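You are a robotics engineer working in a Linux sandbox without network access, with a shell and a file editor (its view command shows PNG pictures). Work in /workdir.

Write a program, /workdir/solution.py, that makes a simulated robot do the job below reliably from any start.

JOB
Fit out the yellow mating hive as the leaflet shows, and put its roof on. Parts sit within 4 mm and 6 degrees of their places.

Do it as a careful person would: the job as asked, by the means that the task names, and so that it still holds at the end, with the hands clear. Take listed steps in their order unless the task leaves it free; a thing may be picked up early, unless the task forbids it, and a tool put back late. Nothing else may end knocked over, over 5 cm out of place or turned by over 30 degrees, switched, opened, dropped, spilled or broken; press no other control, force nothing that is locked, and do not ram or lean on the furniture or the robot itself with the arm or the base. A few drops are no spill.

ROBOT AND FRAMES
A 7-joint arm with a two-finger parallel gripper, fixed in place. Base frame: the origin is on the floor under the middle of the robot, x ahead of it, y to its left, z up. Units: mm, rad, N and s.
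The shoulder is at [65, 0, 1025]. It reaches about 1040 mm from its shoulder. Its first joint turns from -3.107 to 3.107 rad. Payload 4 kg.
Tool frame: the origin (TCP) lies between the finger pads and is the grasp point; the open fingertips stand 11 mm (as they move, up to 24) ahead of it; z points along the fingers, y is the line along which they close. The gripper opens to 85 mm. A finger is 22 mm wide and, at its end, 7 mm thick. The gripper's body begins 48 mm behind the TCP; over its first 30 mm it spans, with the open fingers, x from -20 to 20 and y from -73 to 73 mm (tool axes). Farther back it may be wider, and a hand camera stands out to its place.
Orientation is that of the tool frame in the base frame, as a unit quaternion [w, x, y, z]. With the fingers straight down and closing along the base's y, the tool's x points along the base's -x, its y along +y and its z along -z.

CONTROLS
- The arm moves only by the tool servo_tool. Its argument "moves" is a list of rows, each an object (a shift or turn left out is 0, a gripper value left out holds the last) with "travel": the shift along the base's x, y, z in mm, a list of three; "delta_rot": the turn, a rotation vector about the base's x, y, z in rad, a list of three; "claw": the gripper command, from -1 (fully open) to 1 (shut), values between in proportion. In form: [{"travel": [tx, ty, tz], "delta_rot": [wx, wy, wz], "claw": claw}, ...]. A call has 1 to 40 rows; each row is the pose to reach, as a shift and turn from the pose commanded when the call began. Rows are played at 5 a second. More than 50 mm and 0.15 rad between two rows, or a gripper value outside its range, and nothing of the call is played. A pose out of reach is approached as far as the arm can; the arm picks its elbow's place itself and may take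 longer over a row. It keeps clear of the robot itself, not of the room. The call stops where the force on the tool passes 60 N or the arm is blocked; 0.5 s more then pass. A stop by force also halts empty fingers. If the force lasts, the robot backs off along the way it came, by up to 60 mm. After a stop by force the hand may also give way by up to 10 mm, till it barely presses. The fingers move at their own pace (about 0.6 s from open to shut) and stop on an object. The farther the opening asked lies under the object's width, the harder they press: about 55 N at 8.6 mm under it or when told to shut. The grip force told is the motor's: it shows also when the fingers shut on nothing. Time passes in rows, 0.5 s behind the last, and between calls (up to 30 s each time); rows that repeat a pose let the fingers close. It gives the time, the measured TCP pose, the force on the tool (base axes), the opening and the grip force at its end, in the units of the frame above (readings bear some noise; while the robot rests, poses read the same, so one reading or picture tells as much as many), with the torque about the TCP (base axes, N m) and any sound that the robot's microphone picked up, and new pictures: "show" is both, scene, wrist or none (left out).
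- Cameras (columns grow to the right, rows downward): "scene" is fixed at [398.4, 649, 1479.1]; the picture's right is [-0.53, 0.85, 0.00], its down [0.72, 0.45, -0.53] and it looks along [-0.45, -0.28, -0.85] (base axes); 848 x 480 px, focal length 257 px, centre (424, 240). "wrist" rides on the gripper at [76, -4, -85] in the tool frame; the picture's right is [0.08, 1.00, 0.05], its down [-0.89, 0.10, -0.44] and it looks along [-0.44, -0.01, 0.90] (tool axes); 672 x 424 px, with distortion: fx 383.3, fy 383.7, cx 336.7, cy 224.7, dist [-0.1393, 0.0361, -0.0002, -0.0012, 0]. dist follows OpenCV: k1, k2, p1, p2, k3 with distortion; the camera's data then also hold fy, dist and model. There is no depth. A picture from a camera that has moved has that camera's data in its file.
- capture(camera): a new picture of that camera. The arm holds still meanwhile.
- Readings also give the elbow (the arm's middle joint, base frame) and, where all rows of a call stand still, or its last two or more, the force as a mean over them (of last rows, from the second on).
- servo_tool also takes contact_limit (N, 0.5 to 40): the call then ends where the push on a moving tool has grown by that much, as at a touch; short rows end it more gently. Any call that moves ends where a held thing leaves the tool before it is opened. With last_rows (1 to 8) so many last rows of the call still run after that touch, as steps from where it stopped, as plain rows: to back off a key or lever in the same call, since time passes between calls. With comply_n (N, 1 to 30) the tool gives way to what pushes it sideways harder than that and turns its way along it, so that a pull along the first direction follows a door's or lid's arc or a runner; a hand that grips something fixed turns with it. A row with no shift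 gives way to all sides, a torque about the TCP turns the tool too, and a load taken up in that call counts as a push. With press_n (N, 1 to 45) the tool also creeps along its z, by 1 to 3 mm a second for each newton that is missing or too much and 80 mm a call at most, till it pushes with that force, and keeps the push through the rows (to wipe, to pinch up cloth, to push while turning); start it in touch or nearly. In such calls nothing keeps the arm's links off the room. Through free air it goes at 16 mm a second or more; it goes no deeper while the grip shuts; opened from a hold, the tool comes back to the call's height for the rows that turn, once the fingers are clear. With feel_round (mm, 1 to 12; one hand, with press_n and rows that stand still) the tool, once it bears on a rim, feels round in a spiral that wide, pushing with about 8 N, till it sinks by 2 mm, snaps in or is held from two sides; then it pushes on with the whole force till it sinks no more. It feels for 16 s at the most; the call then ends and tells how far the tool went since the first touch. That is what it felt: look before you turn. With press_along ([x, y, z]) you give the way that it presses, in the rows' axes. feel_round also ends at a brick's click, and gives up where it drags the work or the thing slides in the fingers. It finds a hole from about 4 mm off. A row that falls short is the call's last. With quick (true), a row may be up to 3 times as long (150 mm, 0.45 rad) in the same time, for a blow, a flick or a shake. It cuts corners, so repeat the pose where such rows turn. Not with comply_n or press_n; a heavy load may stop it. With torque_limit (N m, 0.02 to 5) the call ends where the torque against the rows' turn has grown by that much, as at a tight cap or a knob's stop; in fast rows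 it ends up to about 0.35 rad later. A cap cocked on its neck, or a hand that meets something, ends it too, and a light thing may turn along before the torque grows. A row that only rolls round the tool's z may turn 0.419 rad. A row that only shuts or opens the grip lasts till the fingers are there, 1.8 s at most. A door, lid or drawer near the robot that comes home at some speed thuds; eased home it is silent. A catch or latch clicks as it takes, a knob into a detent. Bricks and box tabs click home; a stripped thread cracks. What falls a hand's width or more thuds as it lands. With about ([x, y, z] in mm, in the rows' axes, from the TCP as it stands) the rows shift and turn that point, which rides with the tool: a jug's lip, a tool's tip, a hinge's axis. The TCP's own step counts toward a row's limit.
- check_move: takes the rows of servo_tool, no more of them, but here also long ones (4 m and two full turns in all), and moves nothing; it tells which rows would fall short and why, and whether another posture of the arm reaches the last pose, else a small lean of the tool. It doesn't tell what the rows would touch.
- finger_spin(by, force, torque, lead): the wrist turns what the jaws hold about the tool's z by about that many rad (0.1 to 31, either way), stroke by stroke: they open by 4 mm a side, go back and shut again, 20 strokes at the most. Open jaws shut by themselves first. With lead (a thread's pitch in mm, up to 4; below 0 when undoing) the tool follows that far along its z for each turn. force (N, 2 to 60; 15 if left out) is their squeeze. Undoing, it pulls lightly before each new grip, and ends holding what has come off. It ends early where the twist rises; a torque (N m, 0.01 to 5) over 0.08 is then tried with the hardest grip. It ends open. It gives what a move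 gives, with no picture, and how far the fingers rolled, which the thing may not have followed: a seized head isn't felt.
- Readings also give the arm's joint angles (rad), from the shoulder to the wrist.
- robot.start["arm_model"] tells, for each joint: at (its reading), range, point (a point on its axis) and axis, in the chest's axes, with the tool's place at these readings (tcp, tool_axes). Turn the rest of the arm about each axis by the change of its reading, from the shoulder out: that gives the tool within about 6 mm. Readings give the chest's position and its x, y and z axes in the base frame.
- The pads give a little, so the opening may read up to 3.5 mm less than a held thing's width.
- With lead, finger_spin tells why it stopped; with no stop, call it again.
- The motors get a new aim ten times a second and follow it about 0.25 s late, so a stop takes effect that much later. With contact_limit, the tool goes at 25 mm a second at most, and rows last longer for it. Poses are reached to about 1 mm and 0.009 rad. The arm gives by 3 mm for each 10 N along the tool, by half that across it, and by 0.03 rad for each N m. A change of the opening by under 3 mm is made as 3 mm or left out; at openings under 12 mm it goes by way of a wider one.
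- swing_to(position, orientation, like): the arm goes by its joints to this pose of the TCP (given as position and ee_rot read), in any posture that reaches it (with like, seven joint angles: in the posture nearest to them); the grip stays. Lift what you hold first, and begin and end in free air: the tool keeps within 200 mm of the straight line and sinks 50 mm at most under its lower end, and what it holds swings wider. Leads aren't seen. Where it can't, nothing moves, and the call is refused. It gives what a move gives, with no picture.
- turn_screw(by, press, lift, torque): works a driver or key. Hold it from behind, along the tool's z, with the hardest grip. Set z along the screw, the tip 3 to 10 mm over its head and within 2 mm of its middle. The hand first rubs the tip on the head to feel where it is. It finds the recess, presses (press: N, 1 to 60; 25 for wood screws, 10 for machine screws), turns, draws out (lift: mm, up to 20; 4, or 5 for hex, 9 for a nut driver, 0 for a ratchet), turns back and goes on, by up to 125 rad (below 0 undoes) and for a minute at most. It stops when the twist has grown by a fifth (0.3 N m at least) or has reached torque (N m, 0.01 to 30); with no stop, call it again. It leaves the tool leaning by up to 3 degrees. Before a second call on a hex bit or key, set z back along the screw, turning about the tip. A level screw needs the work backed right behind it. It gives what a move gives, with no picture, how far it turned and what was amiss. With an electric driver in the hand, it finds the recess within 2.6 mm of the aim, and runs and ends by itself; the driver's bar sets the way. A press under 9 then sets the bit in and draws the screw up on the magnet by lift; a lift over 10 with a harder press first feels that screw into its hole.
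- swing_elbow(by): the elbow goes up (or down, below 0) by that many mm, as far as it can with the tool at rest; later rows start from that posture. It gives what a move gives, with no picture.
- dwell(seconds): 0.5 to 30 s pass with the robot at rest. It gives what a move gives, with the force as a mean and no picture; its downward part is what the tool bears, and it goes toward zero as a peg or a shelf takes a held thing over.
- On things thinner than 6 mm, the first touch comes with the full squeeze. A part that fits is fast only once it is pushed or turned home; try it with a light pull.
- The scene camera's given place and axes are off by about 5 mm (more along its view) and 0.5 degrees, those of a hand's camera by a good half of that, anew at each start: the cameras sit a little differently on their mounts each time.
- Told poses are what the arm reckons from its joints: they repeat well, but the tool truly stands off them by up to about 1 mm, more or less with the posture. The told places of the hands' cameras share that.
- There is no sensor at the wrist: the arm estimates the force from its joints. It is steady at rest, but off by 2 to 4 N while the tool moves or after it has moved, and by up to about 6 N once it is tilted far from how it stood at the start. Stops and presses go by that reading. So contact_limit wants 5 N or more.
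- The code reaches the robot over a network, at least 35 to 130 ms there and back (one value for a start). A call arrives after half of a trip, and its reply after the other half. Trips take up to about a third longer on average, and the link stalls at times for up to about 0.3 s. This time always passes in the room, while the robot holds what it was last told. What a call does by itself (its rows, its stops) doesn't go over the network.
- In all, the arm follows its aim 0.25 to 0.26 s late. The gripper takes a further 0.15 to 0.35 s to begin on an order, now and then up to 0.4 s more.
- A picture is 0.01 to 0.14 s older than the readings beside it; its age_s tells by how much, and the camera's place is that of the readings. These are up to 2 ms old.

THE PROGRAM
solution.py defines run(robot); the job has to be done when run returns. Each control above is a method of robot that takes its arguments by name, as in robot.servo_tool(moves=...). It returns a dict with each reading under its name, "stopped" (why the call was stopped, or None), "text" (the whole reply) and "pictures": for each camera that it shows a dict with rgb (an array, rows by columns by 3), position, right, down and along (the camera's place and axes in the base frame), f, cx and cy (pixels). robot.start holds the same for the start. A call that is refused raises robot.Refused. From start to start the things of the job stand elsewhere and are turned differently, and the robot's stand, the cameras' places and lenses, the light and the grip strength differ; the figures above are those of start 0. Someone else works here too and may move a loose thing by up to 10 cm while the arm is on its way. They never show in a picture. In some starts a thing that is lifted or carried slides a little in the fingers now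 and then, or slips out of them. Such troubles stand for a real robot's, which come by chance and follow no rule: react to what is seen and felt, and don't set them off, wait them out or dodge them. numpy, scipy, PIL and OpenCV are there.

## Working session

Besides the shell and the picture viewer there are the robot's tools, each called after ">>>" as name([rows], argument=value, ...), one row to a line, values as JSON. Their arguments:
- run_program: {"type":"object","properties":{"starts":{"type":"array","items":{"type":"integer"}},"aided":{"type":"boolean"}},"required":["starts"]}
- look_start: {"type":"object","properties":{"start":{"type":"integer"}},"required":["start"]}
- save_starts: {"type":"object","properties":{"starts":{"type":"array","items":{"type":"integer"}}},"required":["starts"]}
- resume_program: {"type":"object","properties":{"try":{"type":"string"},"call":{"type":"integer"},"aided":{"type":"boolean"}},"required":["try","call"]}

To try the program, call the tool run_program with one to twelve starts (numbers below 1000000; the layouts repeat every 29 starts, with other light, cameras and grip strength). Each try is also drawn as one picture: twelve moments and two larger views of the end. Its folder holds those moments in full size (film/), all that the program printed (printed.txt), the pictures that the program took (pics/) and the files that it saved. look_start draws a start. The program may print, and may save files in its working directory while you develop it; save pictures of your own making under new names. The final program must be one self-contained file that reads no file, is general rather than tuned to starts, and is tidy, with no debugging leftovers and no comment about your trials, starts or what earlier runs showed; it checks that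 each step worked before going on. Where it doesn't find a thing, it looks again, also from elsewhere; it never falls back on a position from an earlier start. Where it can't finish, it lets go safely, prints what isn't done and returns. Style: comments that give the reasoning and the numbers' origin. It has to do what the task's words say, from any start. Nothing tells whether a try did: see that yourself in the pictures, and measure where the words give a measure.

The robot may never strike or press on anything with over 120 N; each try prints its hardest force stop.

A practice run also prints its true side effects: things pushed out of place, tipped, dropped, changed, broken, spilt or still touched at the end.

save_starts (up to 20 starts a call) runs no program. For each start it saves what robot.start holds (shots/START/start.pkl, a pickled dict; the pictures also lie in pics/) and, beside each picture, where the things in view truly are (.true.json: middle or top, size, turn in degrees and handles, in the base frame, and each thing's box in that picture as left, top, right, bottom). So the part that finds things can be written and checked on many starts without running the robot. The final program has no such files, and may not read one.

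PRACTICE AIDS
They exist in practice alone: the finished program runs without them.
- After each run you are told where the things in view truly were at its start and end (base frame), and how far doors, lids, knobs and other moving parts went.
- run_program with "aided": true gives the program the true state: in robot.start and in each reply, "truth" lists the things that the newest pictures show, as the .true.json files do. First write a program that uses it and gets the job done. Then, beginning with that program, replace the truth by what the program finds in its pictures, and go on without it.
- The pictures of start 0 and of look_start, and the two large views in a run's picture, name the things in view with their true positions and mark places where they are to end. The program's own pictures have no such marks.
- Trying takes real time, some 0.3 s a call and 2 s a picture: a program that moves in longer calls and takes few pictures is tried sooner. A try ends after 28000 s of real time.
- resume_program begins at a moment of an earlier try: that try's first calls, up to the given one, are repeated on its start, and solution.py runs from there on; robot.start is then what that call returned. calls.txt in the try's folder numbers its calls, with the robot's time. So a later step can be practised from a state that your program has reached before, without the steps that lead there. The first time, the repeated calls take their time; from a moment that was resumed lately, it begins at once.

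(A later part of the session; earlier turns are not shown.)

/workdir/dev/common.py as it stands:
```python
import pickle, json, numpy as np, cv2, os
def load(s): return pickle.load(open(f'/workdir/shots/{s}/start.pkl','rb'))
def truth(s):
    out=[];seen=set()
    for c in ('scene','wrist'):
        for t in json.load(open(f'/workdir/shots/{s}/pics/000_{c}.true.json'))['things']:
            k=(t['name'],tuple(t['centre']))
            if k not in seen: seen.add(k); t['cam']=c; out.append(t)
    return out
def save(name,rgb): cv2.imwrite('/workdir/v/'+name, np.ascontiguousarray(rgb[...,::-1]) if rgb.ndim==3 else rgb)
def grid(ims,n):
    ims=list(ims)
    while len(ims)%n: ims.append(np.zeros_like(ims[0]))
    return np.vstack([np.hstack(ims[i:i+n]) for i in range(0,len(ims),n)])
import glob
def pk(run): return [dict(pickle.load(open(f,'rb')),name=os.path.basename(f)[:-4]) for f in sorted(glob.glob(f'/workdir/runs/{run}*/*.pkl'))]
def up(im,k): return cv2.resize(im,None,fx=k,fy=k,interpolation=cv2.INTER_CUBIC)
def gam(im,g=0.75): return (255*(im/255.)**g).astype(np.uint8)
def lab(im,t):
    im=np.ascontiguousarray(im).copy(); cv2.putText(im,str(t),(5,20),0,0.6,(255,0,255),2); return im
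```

View /workdir/v/a.png

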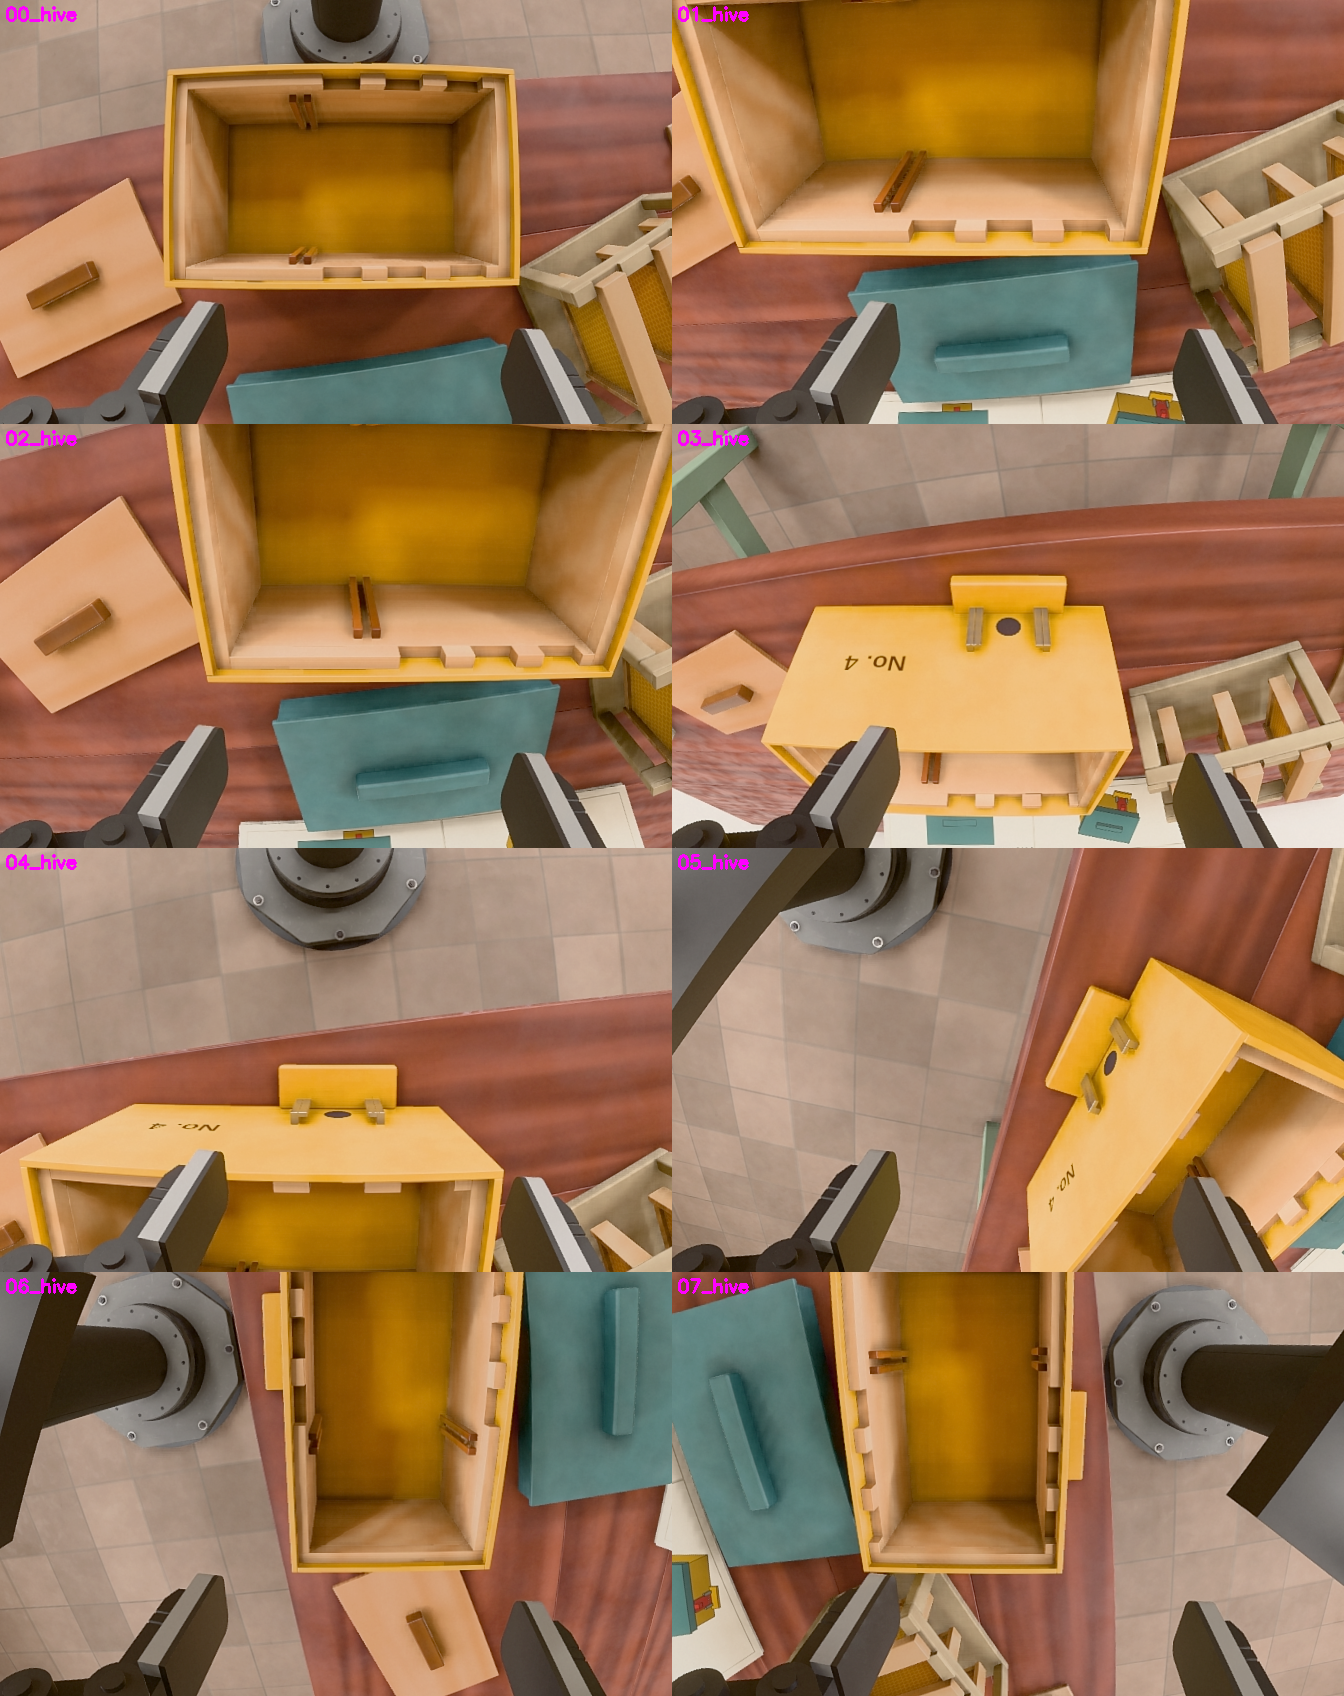

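View /workdir/v/b.png

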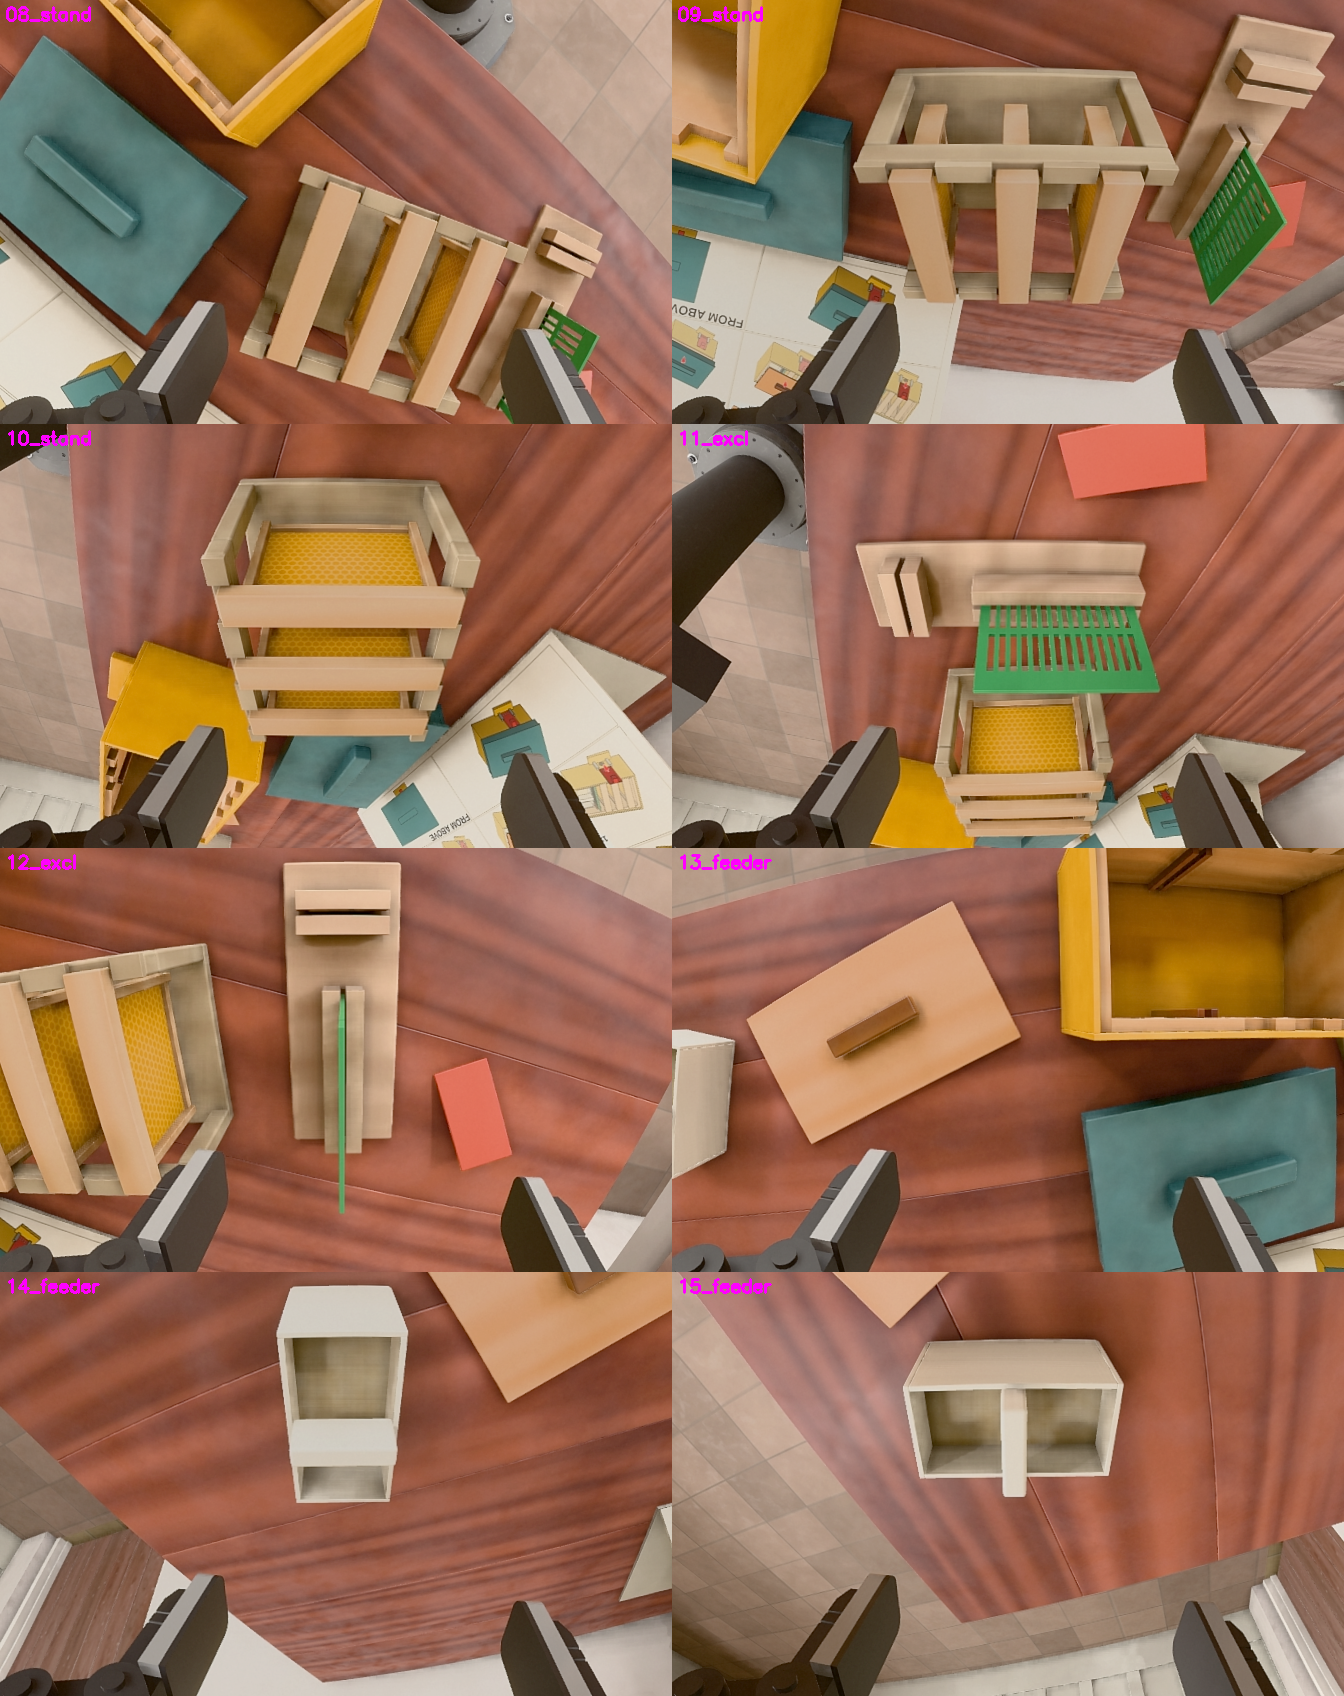

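```bash
cd /workdir/dev; python3 -c "
from common import *
P=pk('006_start11');Q=pk('006_start18')
save('a.png',grid([lab(gam(p['rgb']),p['name']) for p in [P[17],P[19],Q[1],Q[2]]],2))
save('b.png',grid([up(P[3]['rgb'][140:240,260:410],4),up(P[4]['rgb'][200:300,260:410],4),up(P[5]['rgb'][160:260,360:510],4),up(P[2]['rgb'][140:240,320:470],4)],2))
"
```

```text
(no output)
```

View /workdir/v/a.png

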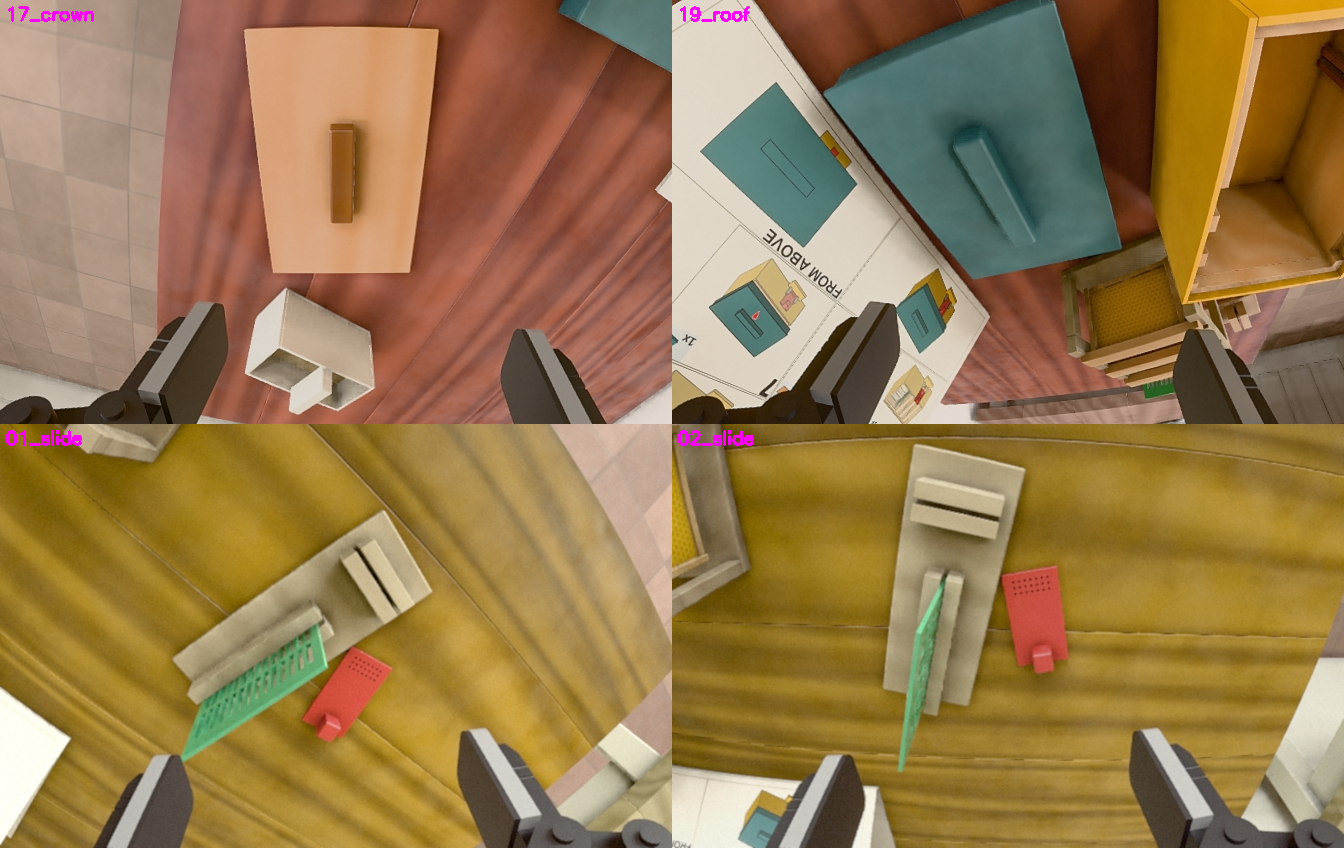

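View /workdir/v/b.png

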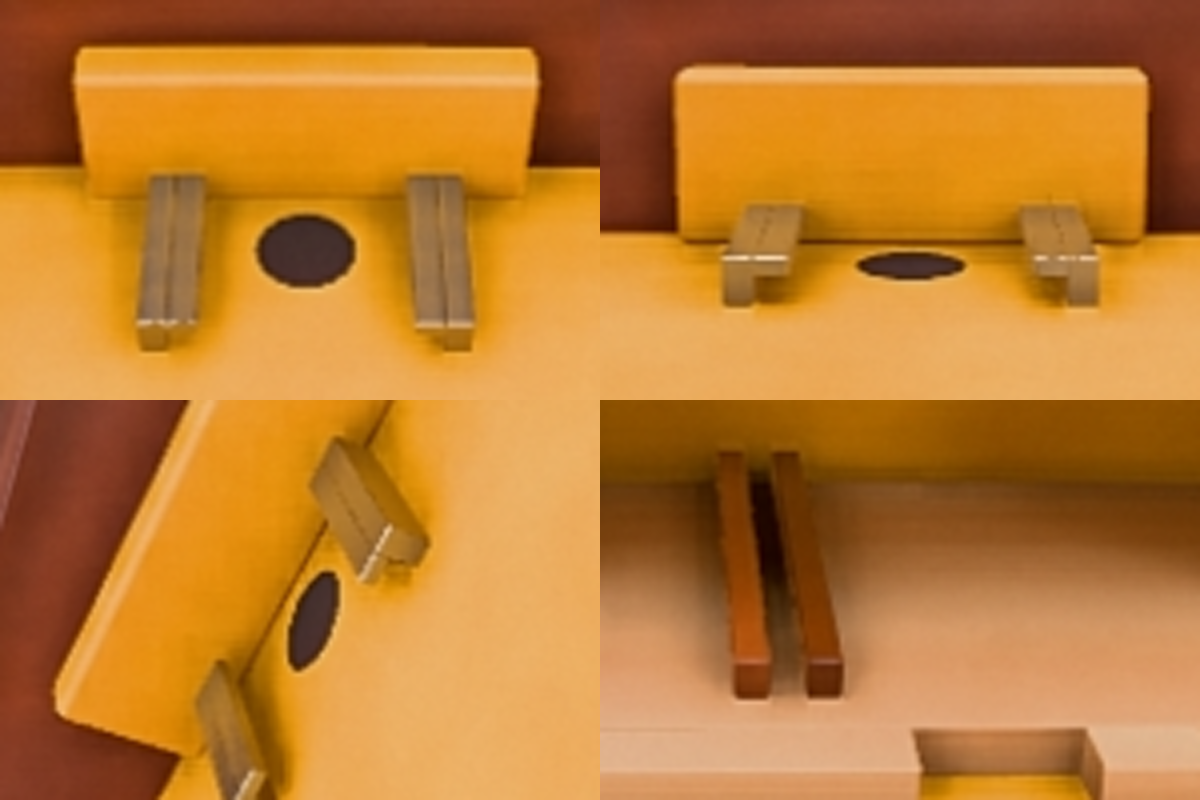

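```bash
mkdir -p /workdir/src; cd /workdir/dev; cat > tri.py <<'E'
from common import *
from scipy.spatial.transform import Rotation as Rot
P=pk('006_start11')
def rz(a): return Rot.from_rotvec([0,0,np.radians(a)]).as_matrix()
def ray(p,px,o,yaw):
    K=np.array([[p['f'],0,p['cx']],[0,p.get('fy',p['f']),p['cy']],[0,0,1]])
    u=cv2.undistortPoints(np.array([[px]],float),K,np.array(p.get('dist',[0]*5),float))[0,0]
    d=p['right']*u[0]+p['down']*u[1]+p['along']
    return rz(yaw).T@(p['position']-o),rz(yaw).T@d
def on(i,pxs,o,yaw,ax,val):
    out=[]
    for px in pxs:
        c,d=ray(P[i],px,o,yaw); out.append(np.round(c+d*(val-c[ax])/d[ax],1).tolist())
    return out
if __name__=='__main__':
    o=np.array([418,238,739.])+rz(-58)@[0,13.5,0]; o2=o+[26,17,0]
    print('rim',on(0,[(167,70),(515,69),(520,287),(166,287),(173,75),(510,74)],o,-58,2,109))
    print('ledge',on(0,[(187,90),(495,88),(498,265),(186,267),(323,268),(362,268),(386,268),(426,267),(449,267),(486,267)],o,-58,2,103))
    print('wall',on(2,[(399,223),(442,223),(400,235),(447,235),(470,235),(354,214),(362,214),(372,214),(381,214),(356,161),(262,161),(526,163),(228,234),(598,234)],o,-58,1,54))
    print('front',on(3,[(260+138/4,140+350/4),(260+170/4,140+350/4),(260+443/4,140+350/4),(260+472/4,140+350/4),(260+90/4,140+197/4),(260+525/4,140+197/4),(260+305/4,140+250/4),(260+257/4,140+250/4),(143,182),(430,182),(90,319),(460,323)],o2,-58,1,-65.5))
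    print('guide',on(4,[(260+(x-600)/4,200+y/4) for x,y in [(724,305),(754,305),(754,276),(790,276),(790,256),(1067,305),(1098,305)]],o2,-58,2,36))
    o=np.array([380,508,739.])
    print('frames',on(9,[(217,170),(261,170),(324,170),(366,170),(430,171),(473,171),(255,302),(283,302)],o,-31,2,103))
    print('stand',on(9,[(184,182),(504,185),(268,182),(318,182),(233,298),(451,300)],o,-31,2,97))
    print('stand side',on(9,[(184,168),(186,145),(497,147),(225,68),(463,72),(300,160),(300,170),(205,145),(243,75)],o,-31,1,-65))
    print('frame side',on(10,[(260,98),(417,98),(270,106),(408,106),(243,162),(438,162),(213,163),(465,163),(215,175)],o,-31,0,-60))
    o=np.array([231,586,739.])
    print('block',on(12,[(285,15),(401,16),(391,290),(295,290)],o,-35,2,6),on(12,[(296,42),(390,43),(296,61),(296,68),(296,86),(322,143),(339,143),(347,143),(364,143),(326,305)],o,-35,2,26))
    print('excl',on(11,[(302,268),(488,267),(313,246),(318,246),(323,246),(472,246),(316,211),(317,203),(318,184)],o,-35,0,-1.5))
    o=np.array([767,-41,739.])
    print('feeder',on(15,[(232,113),(451,111),(255,72),(425,70)],o,108,0,27),on(15,[(330,135),(355,135),(331,224),(354,224)],o,108,2,86),on(14,[(291,160),(396,160),(292,147)],o,108,1,5))
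    o=np.array([636,76,739.])
    print('crown',on(17,[(245,29),(438,29),(410,272),(272,272)],o,-33,2,4),on(17,[(331,131),(355,131),(331,222),(353,222)],o,-33,2,18))
    o=np.array([598,386,739.])
    for z in (30,34): print('roof',on(19,[(152,94),(301,278),(449,250)],o,-50,2,z),on(8,[(43,37),(246,198),(148,335)],o,-50,2,z))
    print(on(8,[(24,155),(38,135),(138,217),(124,236)],o,-50,2,50))
E
python3 tri.py
```

```text
rim [[104.2, -62.0, 109.0], [-107.1, -62.7, 109.0], [-107.5, 68.9, 109.0], [102.7, 68.3, 109.0], [100.1, -58.6, 109.0], [-103.6, -59.3, 109.0]]
ledge [[93.0, -50.6, 103.0], [-95.8, -51.9, 103.0], [-95.6, 56.2, 103.0], [92.1, 56.9, 103.0], [9.7, 56.8, 103.0], [-13.1, 56.8, 103.0], [-27.1, 56.9, 103.0], [-50.9, 56.6, 103.0], [-64.8, 56.8, 103.0], [-87.9, 57.3, 103.0]]
wall [[9.3, 54.0, 99.5], [-12.2, 54.0, 99.5], [10.3, 54.0, 110.3], [-12.1, 54.0, 110.5], [-23.3, 54.0, 110.6], [31.1, 54.0, 90.6], [27.0, 54.0, 90.6], [21.9, 54.0, 90.6], [17.3, 54.0, 90.6], [27.1, 54.0, 18.9], [90.4, 54.0, 18.2], [-93.7, 54.0, 17.7], [91.1, 54.0, 109.5], [-93.3, 54.0, 110.9]]
front [[-12.5, -65.5, 45.4], [-17.5, -65.5, 45.4], [-60.4, -65.5, 45.3], [-65.0, -65.5, 45.3], [-1.7, -65.5, 12.0], [-76.4, -65.5, 11.9], [-38.6, -65.5, 24.2], [-30.7, -65.5, 24.2], [103.4, -65.5, 3.5], [-104.6, -65.5, 4.5], [101.6, -65.5, 112.7], [-105.7, -65.5, 110.9]]
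guide [[-12.1, -60.6, 36.0], [-16.5, -60.6, 36.0], [-16.6, -64.9, 36.0], [-21.7, -65.0, 36.0], [-21.8, -67.9, 36.0], [-61.6, -60.6, 36.0], [-66.1, -60.6, 36.0]]
frames [[58.0, -66.2, 103.0], [36.9, -66.0, 103.0], [7.5, -65.9, 103.0], [-12.0, -66.0, 103.0], [-42.1, -65.9, 103.0], [-62.9, -66.4, 103.0], [61.5, 64.4, 103.0], [40.8, 63.6, 103.0]]
stand [[80.2, -52.6, 97.0], [-85.3, -51.4, 97.0], [36.2, -52.2, 97.0], [11.0, -52.1, 97.0], [80.3, 70.3, 97.0], [-85.3, 72.5, 97.0]]
stand side [[75.7, -65.0, 99.9], [79.6, -65.0, 82.4], [-81.3, -65.0, 82.9], [76.1, -65.0, 2.3], [-80.8, -65.0, 5.8], [19.2, -65.0, 95.0], [18.7, -65.0, 102.0], [69.2, -65.0, 82.8], [62.0, -65.0, 12.6]]
frame side [[-60.0, -48.6, 30.5], [-60.0, 49.3, 29.9], [-60.0, -40.9, 41.0], [-60.0, 42.1, 40.4], [-60.0, -47.0, 96.6], [-60.0, 49.5, 96.1], [-60.0, -62.2, 97.0], [-60.0, 63.3, 96.5], [-60.0, -58.9, 106.5]]
block [[34.9, -95.5, 6.0], [-38.7, -95.1, 6.0], [-39.4, 100.6, 6.0], [34.9, 100.4, 6.0]] [[26.1, -76.6, 26.0], [-29.4, -76.1, 26.0], [26.4, -65.4, 26.0], [26.5, -61.3, 26.0], [26.7, -50.7, 26.0], [11.4, -15.8, 26.0], [0.9, -15.7, 26.0], [-4.1, -15.7, 26.0], [-14.7, -15.8, 26.0], [10.4, 101.1, 26.0]]
excl [[-1.5, -10.7, 103.0], [-1.5, 91.3, 102.4], [-1.5, -5.7, 87.5], [-1.5, -2.9, 87.4], [-1.5, -0.0, 87.4], [-1.5, 85.5, 87.1], [-1.5, -5.4, 59.3], [-1.5, -5.2, 52.1], [-1.5, -5.4, 33.7]]
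feeder [[27.0, 48.8, 69.6], [27.0, -52.3, 68.0], [27.0, 48.0, 14.1], [27.0, -50.7, 11.3]] [[23.5, 3.5, 86.0], [23.5, -7.1, 86.0], [-26.4, 3.8, 86.0], [-26.4, -7.7, 86.0]] [[-22.4, 5.0, 77.1], [26.5, 5.0, 77.1], [-22.8, 5.0, 66.7]]
crown [[-97.3, -58.6, 4.0], [-97.6, 60.9, 4.0], [104.4, 62.7, 4.0], [104.6, -59.9, 4.0]] [[-33.6, -5.7, 18.0], [-33.6, 10.0, 18.0], [39.6, -6.4, 18.0], [39.6, 10.2, 18.0]]
roof [[108.4, 75.9, 30.0], [-123.8, 75.7, 30.0], [-127.4, -75.0, 30.0]] [[111.7, -70.9, 30.0], [-117.3, -73.8, 30.0], [-119.7, 75.6, 30.0]]
roof [[109.9, 73.0, 34.0], [-117.9, 72.7, 34.0], [-121.4, -75.1, 34.0]] [[108.3, -71.6, 34.0], [-117.7, -74.5, 34.0], [-120.1, 73.0, 34.0]]
[[50.0, 11.0, 50.0], [48.7, -10.0, 50.0], [-61.2, -12.6, 50.0], [-60.5, 7.1, 50.0]]
```

```bash
cd /workdir/src; cat > a_head.py <<'E'
"""Fits out the mating hive in the leaflet's order: queen excluder, feeder, three frames,
entrance slide, crown board, roof.

Every thing is known as a union of boxes, and is located by fitting the edges of that shape to
the pictures. The same fits calibrate the cameras. Grips are chosen by checking candidates
against a model of the arm and the hand. Units are mm, rad, N and s; a pose is a 4 x 4 matrix.
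"""
import itertools

import cv2
import numpy as np
from scipy.spatial.transform import Rotation

X, Y, Z = np.eye(3)


# ------------------------------------------------------------------------------------ poses

def unit(v):
    return v / np.maximum(np.linalg.norm(v, axis=-1, keepdims=True), 1e-9)


def wrap(angle):
    return (angle + np.pi) % (2 * np.pi) - np.pi


def pose(place=(0, 0, 0), axes=np.eye(3)):
    T = np.eye(4)
    T[:3, :3], T[:3, 3] = axes, place
    return T


def turn(vector, about=(0, 0, 0)):
    """The pose that turns by a rotation vector about a point."""
    R = cv2.Rodrigues(np.asarray(vector, float))[0]
    return pose(about - R @ about, R)


def inverse(T):
    return pose(-T[:3, :3].T @ T[:3, 3], T[:3, :3].T)


def apply(T, points):
    return np.asarray(points, float) @ T[:3, :3].T + T[:3, 3]


def difference(A, B):
    """Shift and rotation vector, in base axes, that lead from pose A to pose B."""
    return B[:3, 3] - A[:3, 3], Rotation.from_matrix(B[:3, :3] @ A[:3, :3].T).as_rotvec()


def moved(T, shift=(0, 0, 0), rotation=(0, 0, 0)):
    return pose(T[:3, 3] + shift, turn(rotation)[:3, :3] @ T[:3, :3])


def standing(place, yaw):
    return moved(pose(place), rotation=yaw * Z)


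def yaw_of(T):
    return np.arctan2(T[1, 0], T[0, 0])


def level(angle):
    return np.array([np.cos(angle), np.sin(angle), 0])


def square(axes):
    """The nearest true rotation: the robot tells axes rounded to four places."""
    U, _, V = np.linalg.svd(axes)
    return U @ V

E
cat > ../dev/vis0.py <<'E'
exec(open('/workdir/src/a_head.py').read())
class Shape:
    def __init__(self, boxes, spacing=5.0):
        spans = np.sort(np.array([b[:3] for b in boxes], float), axis=2)
        self.lo, self.hi = spans[..., 0], spans[..., 1]
        self.stuff = np.array([b[3] if len(b) > 3 else 0 for b in boxes])
        rows = {}
        for bi,(lo, hi) in enumerate(zip(self.lo, self.hi)):
            for a, i, j in itertools.product(range(3), (0, 1), (0, 1)):
                b, c = (a + 1) % 3, (a + 2) % 3
                n = max(1, int(round((hi[a] - lo[a]) / spacing + 0.5)))
                for t in (np.arange(n) + 0.5) / n:
                    f = np.zeros(3); f[[a, b, c]] = t, i, j
                    p = lo + f * (hi - lo)
                    u, v = np.eye(3)[b] * (2 * i - 1), np.eye(3)[c] * (2 * j - 1)
                    sides = np.array([-u - v, u - v, u + v, v - u])
                    q = p + 0.05 * sides
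                    ins = ((q[:, None] > self.lo) & (q[:, None] < self.hi)).all(2)
                    full = ins.any(1)
                    kinds = set(self.stuff[ins.argmax(1)][full])
                    if full.all() or (full.sum() == 2 and len(kinds) == 1): continue
                    rows[tuple(np.round(p, 1))] = (p, np.eye(3)[a], unit(sides[~full].sum(0)), u, v, full.sum() == 1, bi, f)
        self.points, self.along, self.out, self.u, self.v, self.convex, self.bi, self.frac = map(np.array, zip(*rows.values()))
def blocked(origin, points, lo, hi):
    d = points - origin
    d = np.where(abs(d) < 1e-9, 1e-9, d)[:, None]
    a, b = (lo - origin) / d, (hi - origin) / d
    near, far = np.minimum(a, b).max(2), np.maximum(a, b).min(2)
    return ((near < far) & (near < 1) & (far > 0)).any(1)
class View:
    def __init__(self, pic):
        self.rgb = pic['rgb']; self.name=pic.get('name')
        self.told = pose(pic['position'], square(np.column_stack([pic['right'], pic['down'], pic['along']])))
        self.T = self.told
        self.f = np.array([pic['f'], pic.get('fy', pic['f'])]); self.c = np.array([pic['cx'], pic['cy']])
        self.dist = np.array(pic.get('dist', np.zeros(5)), float)
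        self.im = cv2.GaussianBlur(np.log(self.rgb.astype(np.float32) + 25), (0, 0), 0.6)
        self.wrist='dist' in pic
        if 'q' in pic: q=pic['q']; self.tool=pose(pic['tcp'],Rotation.from_quat(list(q[1:])+[q[0]]).as_matrix())
    def project(self, points):
        p = apply(inverse(self.T), points)
        z = np.maximum(p[..., 2], 1)
        x, y = p[..., 0] / z, p[..., 1] / z
        k1, k2, p1, p2, k3 = self.dist
        r = np.minimum(x * x + y * y, 3.5)
        k = 1 + r * (k1 + r * (k2 + r * k3))
        return np.stack([x * k + 2 * p1 * x * y + p2 * (r + 2 * x * x), y * k + p1 * (r + 2 * y * y) + 2 * p2 * x * y], -1) * self.f + self.c
def sample(im,px):
    s=px.shape[:-1]; q=px.reshape(len(px),-1,2).astype(np.float32)
    return cv2.remap(im,q,None,cv2.INTER_CUBIC,borderMode=cv2.BORDER_REPLICATE).reshape(s+im.shape[2:])
GL=np.array([[-13,41,-30],[-21,20,-70],[-13,-66,-30],[-21,-76,-70]]);GH=np.array([[13,66,13],[21,76,-22],[13,-41,13],[21,-20,-22]])
def visible(v,sh,T,others):
    P=apply(T,sh.points); px=v.project(P); h,w=v.rgb.shape[:2]
    ok=(px>4).all(1)&(px<[w-5,h-5]).all(1)&(apply(inverse(v.T),P)[:,2]>30)
    Q=apply(T,sh.points+0.3*sh.out); o=v.T[:3,3]
    for s2,T2 in others: ok[ok]&=~blocked(apply(inverse(T2),o),apply(inverse(T2),Q[ok]),s2.lo,s2.hi)
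    ok[ok]&=~blocked(apply(inverse(v.tool),o),apply(inverse(v.tool),Q[ok]),GL,GH)
    return ok,P,px
def match(v,sh,T,others,R):
    ok,P,px=visible(v,sh,T,others); idx=np.nonzero(ok)[0]
    if len(idx)<5: return None
    P=P[ok];px=px[ok]
    J=np.stack([(v.project(P+0.1*e)-px)*10 for e in np.eye(3)],-1)
    t=unit(np.einsum('nij,nj->ni',J,sh.along[ok]@T[:3,:3].T)); n=t[:,::-1]*[-1,1]
    s=np.arange(-R-1,R+1.01,0.5)
    prof=sample(v.im,px[:,None,None]+s[None,:,None,None]*n[:,None,None]+np.array([-1.5,0,1.5])[None,None,:,None]*t[:,None,None]).mean(2)
    g=np.linalg.norm(prof[:,2:]-prof[:,:-2],axis=2); s=s[1:-1]
    a,b,c=g[:,:-2],g[:,1:-1],g[:,2:]; pkk=(b>a)&(b>=c)
    pos=s[1:-1]+0.25*(a-c)/np.minimum(a-2*b+c,-1e-9)
    sc=np.where(pkk,b*np.exp(-0.5*(s[1:-1]/(0.6*R))**2),0); k=sc.argmax(1); r=np.arange(len(k))
    w=np.where(pkk[r,k],b[r,k]**2/(b[r,k]**2+0.08**2),0)
    d=apply(inverse(T),v.T[:3,3])-sh.points[ok]
    sil=sh.convex[ok]&((d*sh.u[ok]).sum(1)*(d*sh.v[ok]).sum(1)<0)
    return dict(idx=idx,P=P,g=np.einsum('ni,nij->nj',n,J),r=np.where(w>0,pos[r,k],0),w=w*np.where(sil,1,0.5),n=n,px=px,sil=sil)
E
cat > ../dev/dims.py <<'E'
from common import *
from vis0 import *
import sys
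PM=(-1,1)
def hive(L=105,W=65.5,H=109,rim=4,l=93.5,w=54,h=104.5,fl=11,nz=94,n0=0,np_=38,nw=11.7,rx=25,rg=2.3,rt=4,rd=5,rh=84,bx=-38,bw=37.5,bd=27,bh=8,gw=21.7,gt=4,gd=4.3,gl=3,gi=5,gh=41):
    B=[((-L,L),(-W,W),(0,fl))]
    for s in PM:
        B+=[((s*(L-rim),s*L),(-W,W),(fl,H)),((rim-L,L-rim),(s*(W-rim),s*W),(fl,H)),((s*l,s*(L-rim)),(rim-W,W-rim),(fl,h),1),((-l,l),(s*w,s*(W-rim)),(fl,nz),1)]
        xs=[-l,n0-2*np_-nw,n0-2*np_+nw,n0-np_-nw,n0-np_+nw,n0-nw,n0+nw,l]
        B+=[(xs[i:i+2],(s*w,s*(W-rim)),(nz,h),1) for i in (0,2,4,6)]
        B+=[((rx+k*rg,rx+k*(rg+rt)),(s*w,s*(w-rd)),(fl,rh),2) for k in PM]
        B+=[((bx+s*gw,bx+s*(gw+gt)),(-W,-W-gd),(bh,gh),3),((bx+s*(gw-gi),bx+s*(gw+gt)),(-W-gd-gl,-W-gd),(bh,gh),3)]
    return B+[((bx-bw,bx+bw),(-W-bd,-W),(0,bh))]
def frame(a=10.3,L=60.5,t=9.5,sa=8,so=48.5,st=5,H=82,bt=4):
    return [((-a,a),(-L,L),(-t,0)),((-sa,sa),(-so,so),(-H,-H+bt)),((-1,1),(st-so,so-st),(bt-H,-t),1)]+[((-sa,sa),(s*so,s*(so-st)),(bt-H,-t)) for s in PM]
def stand(L=79.5,W=65,b=6,p=10,pw=12,r0=82,r1=93,H=97,pitch=51.5,nw=12,tw=12):
    B=[((-L,L),(-W,W),(0,b))]
    for s in PM:
        B+=[((k*L,k*(L-p)),(s*W,s*(W-pw)),(b,r0)) for k in PM]+[((-L,L),(s*W,s*(W-pw)),(r0,r1))]
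        xs=[-L,-pitch-nw,-pitch+nw,-nw,nw,pitch-nw,pitch+nw,L]
        B+=[(xs[i:i+2],(s*W,s*(W-tw)),(r1,H)) for i in (0,2,4,6)]
    return B
def block(a=37.3,L=98.5,b=6,H=26,g=2.4,t=10.5,y0=-17,y1=98.4,sy=-65,sg=2.3,st=10.5,sa=27.8):
    return [((-a,a),(-L,L),(0,b))]+[((s*g,s*(g+t)),(y0,y1),(b,H)) for s in PM]+[((-sa,sa),(sy+s*sg,sy+s*(sg+st)),(b,H)) for s in PM]
def excl(t=1.5,L=52.5,H=91): return [((-t,t),(-L,L),(0,H))]
def feeder(a=27,L=51.5,H=66,t=2.5,f=25,ht=5.2,hh=86,ha=24.49):
    return [((-a,a),(-L,L),(0,f)),((-ha,ha),(-ht,ht),(f,hh))]+[((s*a,s*(a-t)),(-L,L),(f,H)) for s in PM]+[((t-a,a-t),(s*L,s*(L-t)),(f,H)) for s in PM]
def crown(L=99.7,W=60,t=4,l=35,w=8,H=18): return [((-L,L),(-W,W),(0,t)),((-l,l),(-w,w),(t,H),1)]
def roof(L=114,W=74.5,h=34,t=4,sl=111,sw=71.5,l=55,w=10,H=50): return [((-L,L),(-W,W),(h-t,h)),((-sl,sl),(-sw,sw),(0,h-t)),((-l,l),(-w,w),(h,H))]
def slide(a=20.6,t=1.5,H=79,k=8,kh=15,k0=60,k1=76): return [((-a,a),(-t,t),(0,H)),((-k,k),(-t-kh,-t),(k0,k1))]
import inspect
F=dict(hive=hive,frame=frame,stand=stand,block=block,excl=excl,feeder=feeder,crown=crown,roof=roof,slide=slide)
D={k:{n:float(p.default) for n,p in inspect.signature(f).parameters.items()} for k,f in F.items()}
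D0={k:dict(v) for k,v in D.items()}
def solve(V,B,sched,intr=False,dsig=1.5):
    mount=np.zeros(6); jit=np.zeros((len(V),6)); dz=0; bd=np.zeros((len(B),6)); di=np.zeros(4)
    f0=[v.f.copy() for v in V]; c0=[v.c.copy() for v in V]
    keys=[(k,n) for k in D if k in [b[0] for b in B] for n in D[k]]
    for R,free in sched:
        S={k:Shape(F[k](**D[k]),4) for k in set(b[0] for b in B)}
        dP={}
        for k,n in keys:
            d=dict(D[k]); d[n]+=0.01; sp=np.sort(np.array([b[:3] for b in F[k](**d)],float),axis=2); s=S[k]
            dP[k,n]=(sp[s.bi,:,0]+s.frac*(sp[s.bi,:,1]-sp[s.bi,:,0])-s.points)*100
        o1=6;o2=o1+6*len(V);o3=o2+6*len(B);o4=o3+1;o5=o4+4;N=o5+len(keys)
        A=[];r=[];w=[];info=[]
        Ts=[moved(b[1],bd[i,:3]+dz*Z,bd[i,3:]) for i,b in enumerate(B)]
        for vi,v in enumerate(V):
            v.T=moved(v.told@moved(pose(),mount[:3],mount[3:]),jit[vi,:3],jit[vi,3:]); v.f=f0[vi]*(1+di[0]); v.c=c0[vi]+di[1:3]
            oth=[(S[b[0]],Ts[i]) for i,b in enumerate(B) if b[3](vi)]
            for bi,b in enumerate(B):
                if not b[3](vi): continue
                m=match(v,S[b[0]],Ts[bi],oth,R)
                if m is None: continue
                g=m['g'];a=np.zeros((len(g),N)); cam=-np.hstack([g,np.cross(m['P']-v.T[:3,3],g)])
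                a[:,:3]=cam[:,:3]@v.T[:3,:3];a[:,3:6]=cam[:,3:]@v.T[:3,:3];a[:,o1+6*vi:o1+6*vi+6]=cam
                a[:,o2+6*bi:o2+6*bi+6]=np.hstack([g,np.cross(m['P']-Ts[bi][:3,3],g)]);a[:,o3]=g[:,2]
                a[:,o4]=((m['px']-v.c)*m['n']).sum(1);a[:,o4+1:o4+3]=m['n']
                gl=g@Ts[bi][:3,:3]
                a[:,o4+3]=-(gl*S[b[0]].out[m['idx']]).sum(1)*S[b[0]].convex[m['idx']]
                for j,(k,n) in enumerate(keys):
                    if k==b[0]: a[:,o5+j]=(gl*dP[k,n][m['idx']]).sum(1)
                A.append(a);r.append(m['r']-a[:,o4+3]*di[3]);w.append(m['w'])
        A=np.vstack(A);r=np.concatenate(r);w=np.concatenate(w)
        x=np.concatenate([mount,jit.ravel(),bd.ravel(),[dz],di,[D[k][n]-D0[k][n] for k,n in keys]])
        sig=np.concatenate([[3]*3+[.006]*3,([.4]*3+[.001]*3)*len(V),np.concatenate([b[2] for b in B]),[.5],[.01,3,3,.5] if intr else [1e-6]*3+[.5],[dsig if free else 1e-3]*len(keys)])
        dx=np.zeros(N)
        for it in range(6):
            e=r-A@dx; ww=w/(1+(e/(R/4))**2)**2/(max(R/2,1))**2
            H=(A.T*ww)@A+np.diag(sig**-2); dx=np.linalg.solve(H,A.T@(ww*r)-x/sig**2)
        x+=dx; mount=x[:6];jit=x[o1:o2].reshape(-1,6);bd=x[o2:o3].reshape(-1,6);dz=x[o3];di=x[o4:o5]
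        for j,(k,n) in enumerate(keys): D[k][n]=D0[k][n]+x[o5+j]
    sd=np.sqrt(np.diag(np.linalg.inv(H)))
    np.set_printoptions(suppress=True,precision=2,linewidth=200)
    print('med',np.median(abs(e[w>.4])),'mount',mount*[1,1,1,1e3,1e3,1e3],'dz',round(dz,2),'intr',di*[100,1,1,1],'jit',jit.std(0)*[1,1,1,1e3,1e3,1e3])
    for k in S: print(k,' '.join('%s=%.2f%s'%(n,D[k][n],'?' if sd[o5+keys.index((k,n))]>.4 else '') for n in D[k]))
    print([(b[0],bd[i]*[1,1,1,57,57,57]) for i,b in enumerate(B)])
    return S,Ts
def overlay(v,vi,B,S,Ts,k=2):
    im=up(gam(v.rgb),k); oth=[(S[b[0]],Ts[i]) for i,b in enumerate(B) if b[3](vi)]
    for s,T in oth:
        ok,P,px=visible(v,s,T,oth)
        for q in px[ok]: cv2.circle(im,tuple(np.round(((q+.5)*k-.5)*16).astype(int).tolist()),16,(0,0,255),-1,cv2.LINE_AA,4)
    return im
flat=[3,3,1e-3,1e-5,1e-5,.02]; al=lambda i:True
def st(x,y,z,yaw,off=(0,0,0)): return standing((x,y,z),np.radians(yaw))@pose(off)
if __name__=='__main__':
    V=[View(p) for p in pk('006_start11') if 'scene' not in p['name']]
    for v in V: v.c=v.c+float(sys.argv[1])
    B=[('hive',st(418,238,739,-58,(0,13.5,0)),flat,lambda i:i<3),('hive',st(444,255,739,-58,(0,13.5,0)),flat,lambda i:i>=3),('stand',st(380,508,739,-31),flat,al),('block',st(231,586,739,-35),flat,al),
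     ('excl',st(255,618,745,-35),[2,2,.5,.02,.02,.02],al),('feeder',st(767,-41,739,108),flat,al),('crown',st(636,76,739,-33),flat,al),('roof',st(598,386,739,-50),flat,al)]
    B+=[('frame',st(x,y,842,149),[2,2,1,1e-5,1e-5,.02],al) for x,y in ((336,535),(380,508),(424,481))]
    S,Ts=solve(V,B,[(8,0),(6,0),(4,0),(3,0),(3,1),(3,1),(2,1),(2,1),(2,1),(1.5,1)],intr=len(sys.argv)>2)
    save('a.png',grid([overlay(V[i],i,B,S,Ts,1.3) for i in (2,3,9,10,11,15)],2))
E
cd ../dev; time python3 dims.py 0 i; python3 dims.py 0
```

```text
med 0.19100971552425983 mount [-1.78 -1.36  0.94  6.86  0.01  1.84] dz 0.62 intr [ 0.14 -0.58 -0.44  0.2 ] jit [0.13 0.14 0.19 0.34 0.33 0.26]
hive L=104.91 W=65.21 H=108.09 rim=4.00 l=93.39 w=53.71 h=102.58 fl=9.85 nz=92.96 n0=-0.03 np_=37.41 nw=11.10 rx=26.15 rg=2.28 rt=4.72 rd=5.54 rh=85.29 bx=-37.35 bw=37.37 bd=27.84 bh=8.38 gw=21.89 gt=4.43 gd=4.25 gl=3.21 gi=4.97 gh=41.69
frame a=10.38 L=60.34 t=8.97 sa=7.50 so=49.46 st=5.41 H=82.31 bt=4.96
roof L=114.12 W=74.29 h=31.81 t=0.43 sl=111.38 sw=71.60 l=56.05 w=10.30 H=47.63
stand L=79.31 W=65.11 b=7.52 p=13.40 pw=11.04 r0=79.76 r1=92.04 H=96.86 pitch=51.45 nw=12.12 tw=11.41
crown L=99.85 W=60.09 t=3.82 l=36.86 w=7.98 H=16.63
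block a=37.44 L=98.16 b=4.37 H=25.54 g=1.59 t=11.65 y0=-18.24 y1=97.59 sy=-65.47 sg=1.56 st=11.61 sa=28.12
excl t=1.55 L=52.38 H=89.93?
feeder a=27.36 L=51.68 H=64.95 t=3.10 f=24.94? ht=5.81 hh=84.72 ha=24.36
[('hive', array([ 0.13,  0.05,  0.  , -0.  , -0.  ,  0.09])), ('hive', array([-0.14, -0.47, -0.  , -0.  ,  0.  , -0.23])), ('stand', array([-0.58, -0.72,  0.  ,  0.  ,  0.  , -0.44])), ('block', array([-0.41, -0.51,  0.  , -0.  ,  0.  ,  0.16])), ('excl', array([-1.85, -0.04, -0.12,  0.69,  0.89,  0.16])), ('feeder', array([ 0.2 , -0.04,  0.  , -0.  , -0.  ,  0.5 ])), ('crown', array([ 0.08, -0.08,  0.  ,  0.  ,  0.  ,  0.09])), ('roof', array([-1.09, -0.  , -0.  ,  0.  ,  0.  ,  0.05])), ('frame', array([-0.44, -0.89, -0.74, -0.  ,  0.  , -0.44])), ('frame', array([-0.63, -0.75, -0.71, -0.  ,  0.  , -0.45])), ('frame', array([-0.71, -0.6 , -0.72,  0.  ,  0.  , -0.48]))]
med 0.1952675373524851 mount [-1.64 -1.24  1.28  6.12  0.98  1.81] dz 0.64 intr [ 0.   -0.   -0.    0.19] jit [0.12 0.14 0.18 0.34 0.32 0.28]
feeder a=27.34 L=51.66 H=65.00 t=3.10 f=24.90? ht=5.80 hh=84.79 ha=24.33
stand L=79.28 W=65.12 b=7.50 p=13.36 pw=11.02 r0=79.83 r1=92.04 H=96.88 pitch=51.47 nw=12.13 tw=11.43
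frame a=10.38 L=60.33 t=8.97 sa=7.49 so=49.45 st=5.40 H=82.34 bt=5.10
crown L=99.85 W=60.08 t=3.84 l=36.91 w=7.90 H=16.65
hive L=104.89 W=65.22 H=108.06 rim=3.98 l=93.39 w=53.72 h=102.53 fl=9.86 nz=92.95 n0=-0.02 np_=37.41 nw=11.11 rx=26.19 rg=2.29 rt=4.70 rd=5.55 rh=85.21 bx=-37.36 bw=37.33 bd=27.86 bh=8.43 gw=21.93 gt=4.35? gd=4.28 gl=3.20 gi=5.03 gh=41.73
excl t=1.55 L=52.41 H=89.95?
roof L=114.10 W=74.29 h=31.85 t=0.42 sl=111.36 sw=71.60 l=56.05 w=10.29 H=47.67
block a=37.44 L=98.18 b=4.40 H=25.55 g=1.60 t=11.63 y0=-18.22 y1=97.64 sy=-65.48 sg=1.58 st=11.57 sa=28.12
[('hive', array([ 0.16,  0.12,  0.  , -0.  , -0.  ,  0.09])), ('hive', array([-0.16, -0.45, -0.  , -0.  , -0.  , -0.22])), ('stand', array([-0.59, -0.7 ,  0.  ,  0.  ,  0.  , -0.43])), ('block', array([-0.44, -0.53,  0.  , -0.  ,  0.  ,  0.16])), ('excl', array([-1.85, -0.03, -0.12,  0.68,  0.86,  0.15])), ('feeder', array([ 0.18, -0.1 ,  0.  , -0.  , -0.  ,  0.47])), ('crown', array([ 0.08, -0.14,  0.  ,  0.  ,  0.  ,  0.08])), ('roof', array([-1.07, -0.01, -0.  ,  0.  ,  0.  ,  0.05])), ('frame', array([-0.46, -0.84, -0.72, -0.  ,  0.  , -0.44])), ('frame', array([-0.64, -0.71, -0.68, -0.  ,  0.  , -0.45])), ('frame', array([-0.73, -0.57, -0.68, -0.  ,  0.  , -0.46]))]
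real	0m14.013s
user	0m17.677s
sys	0m0.771s
```

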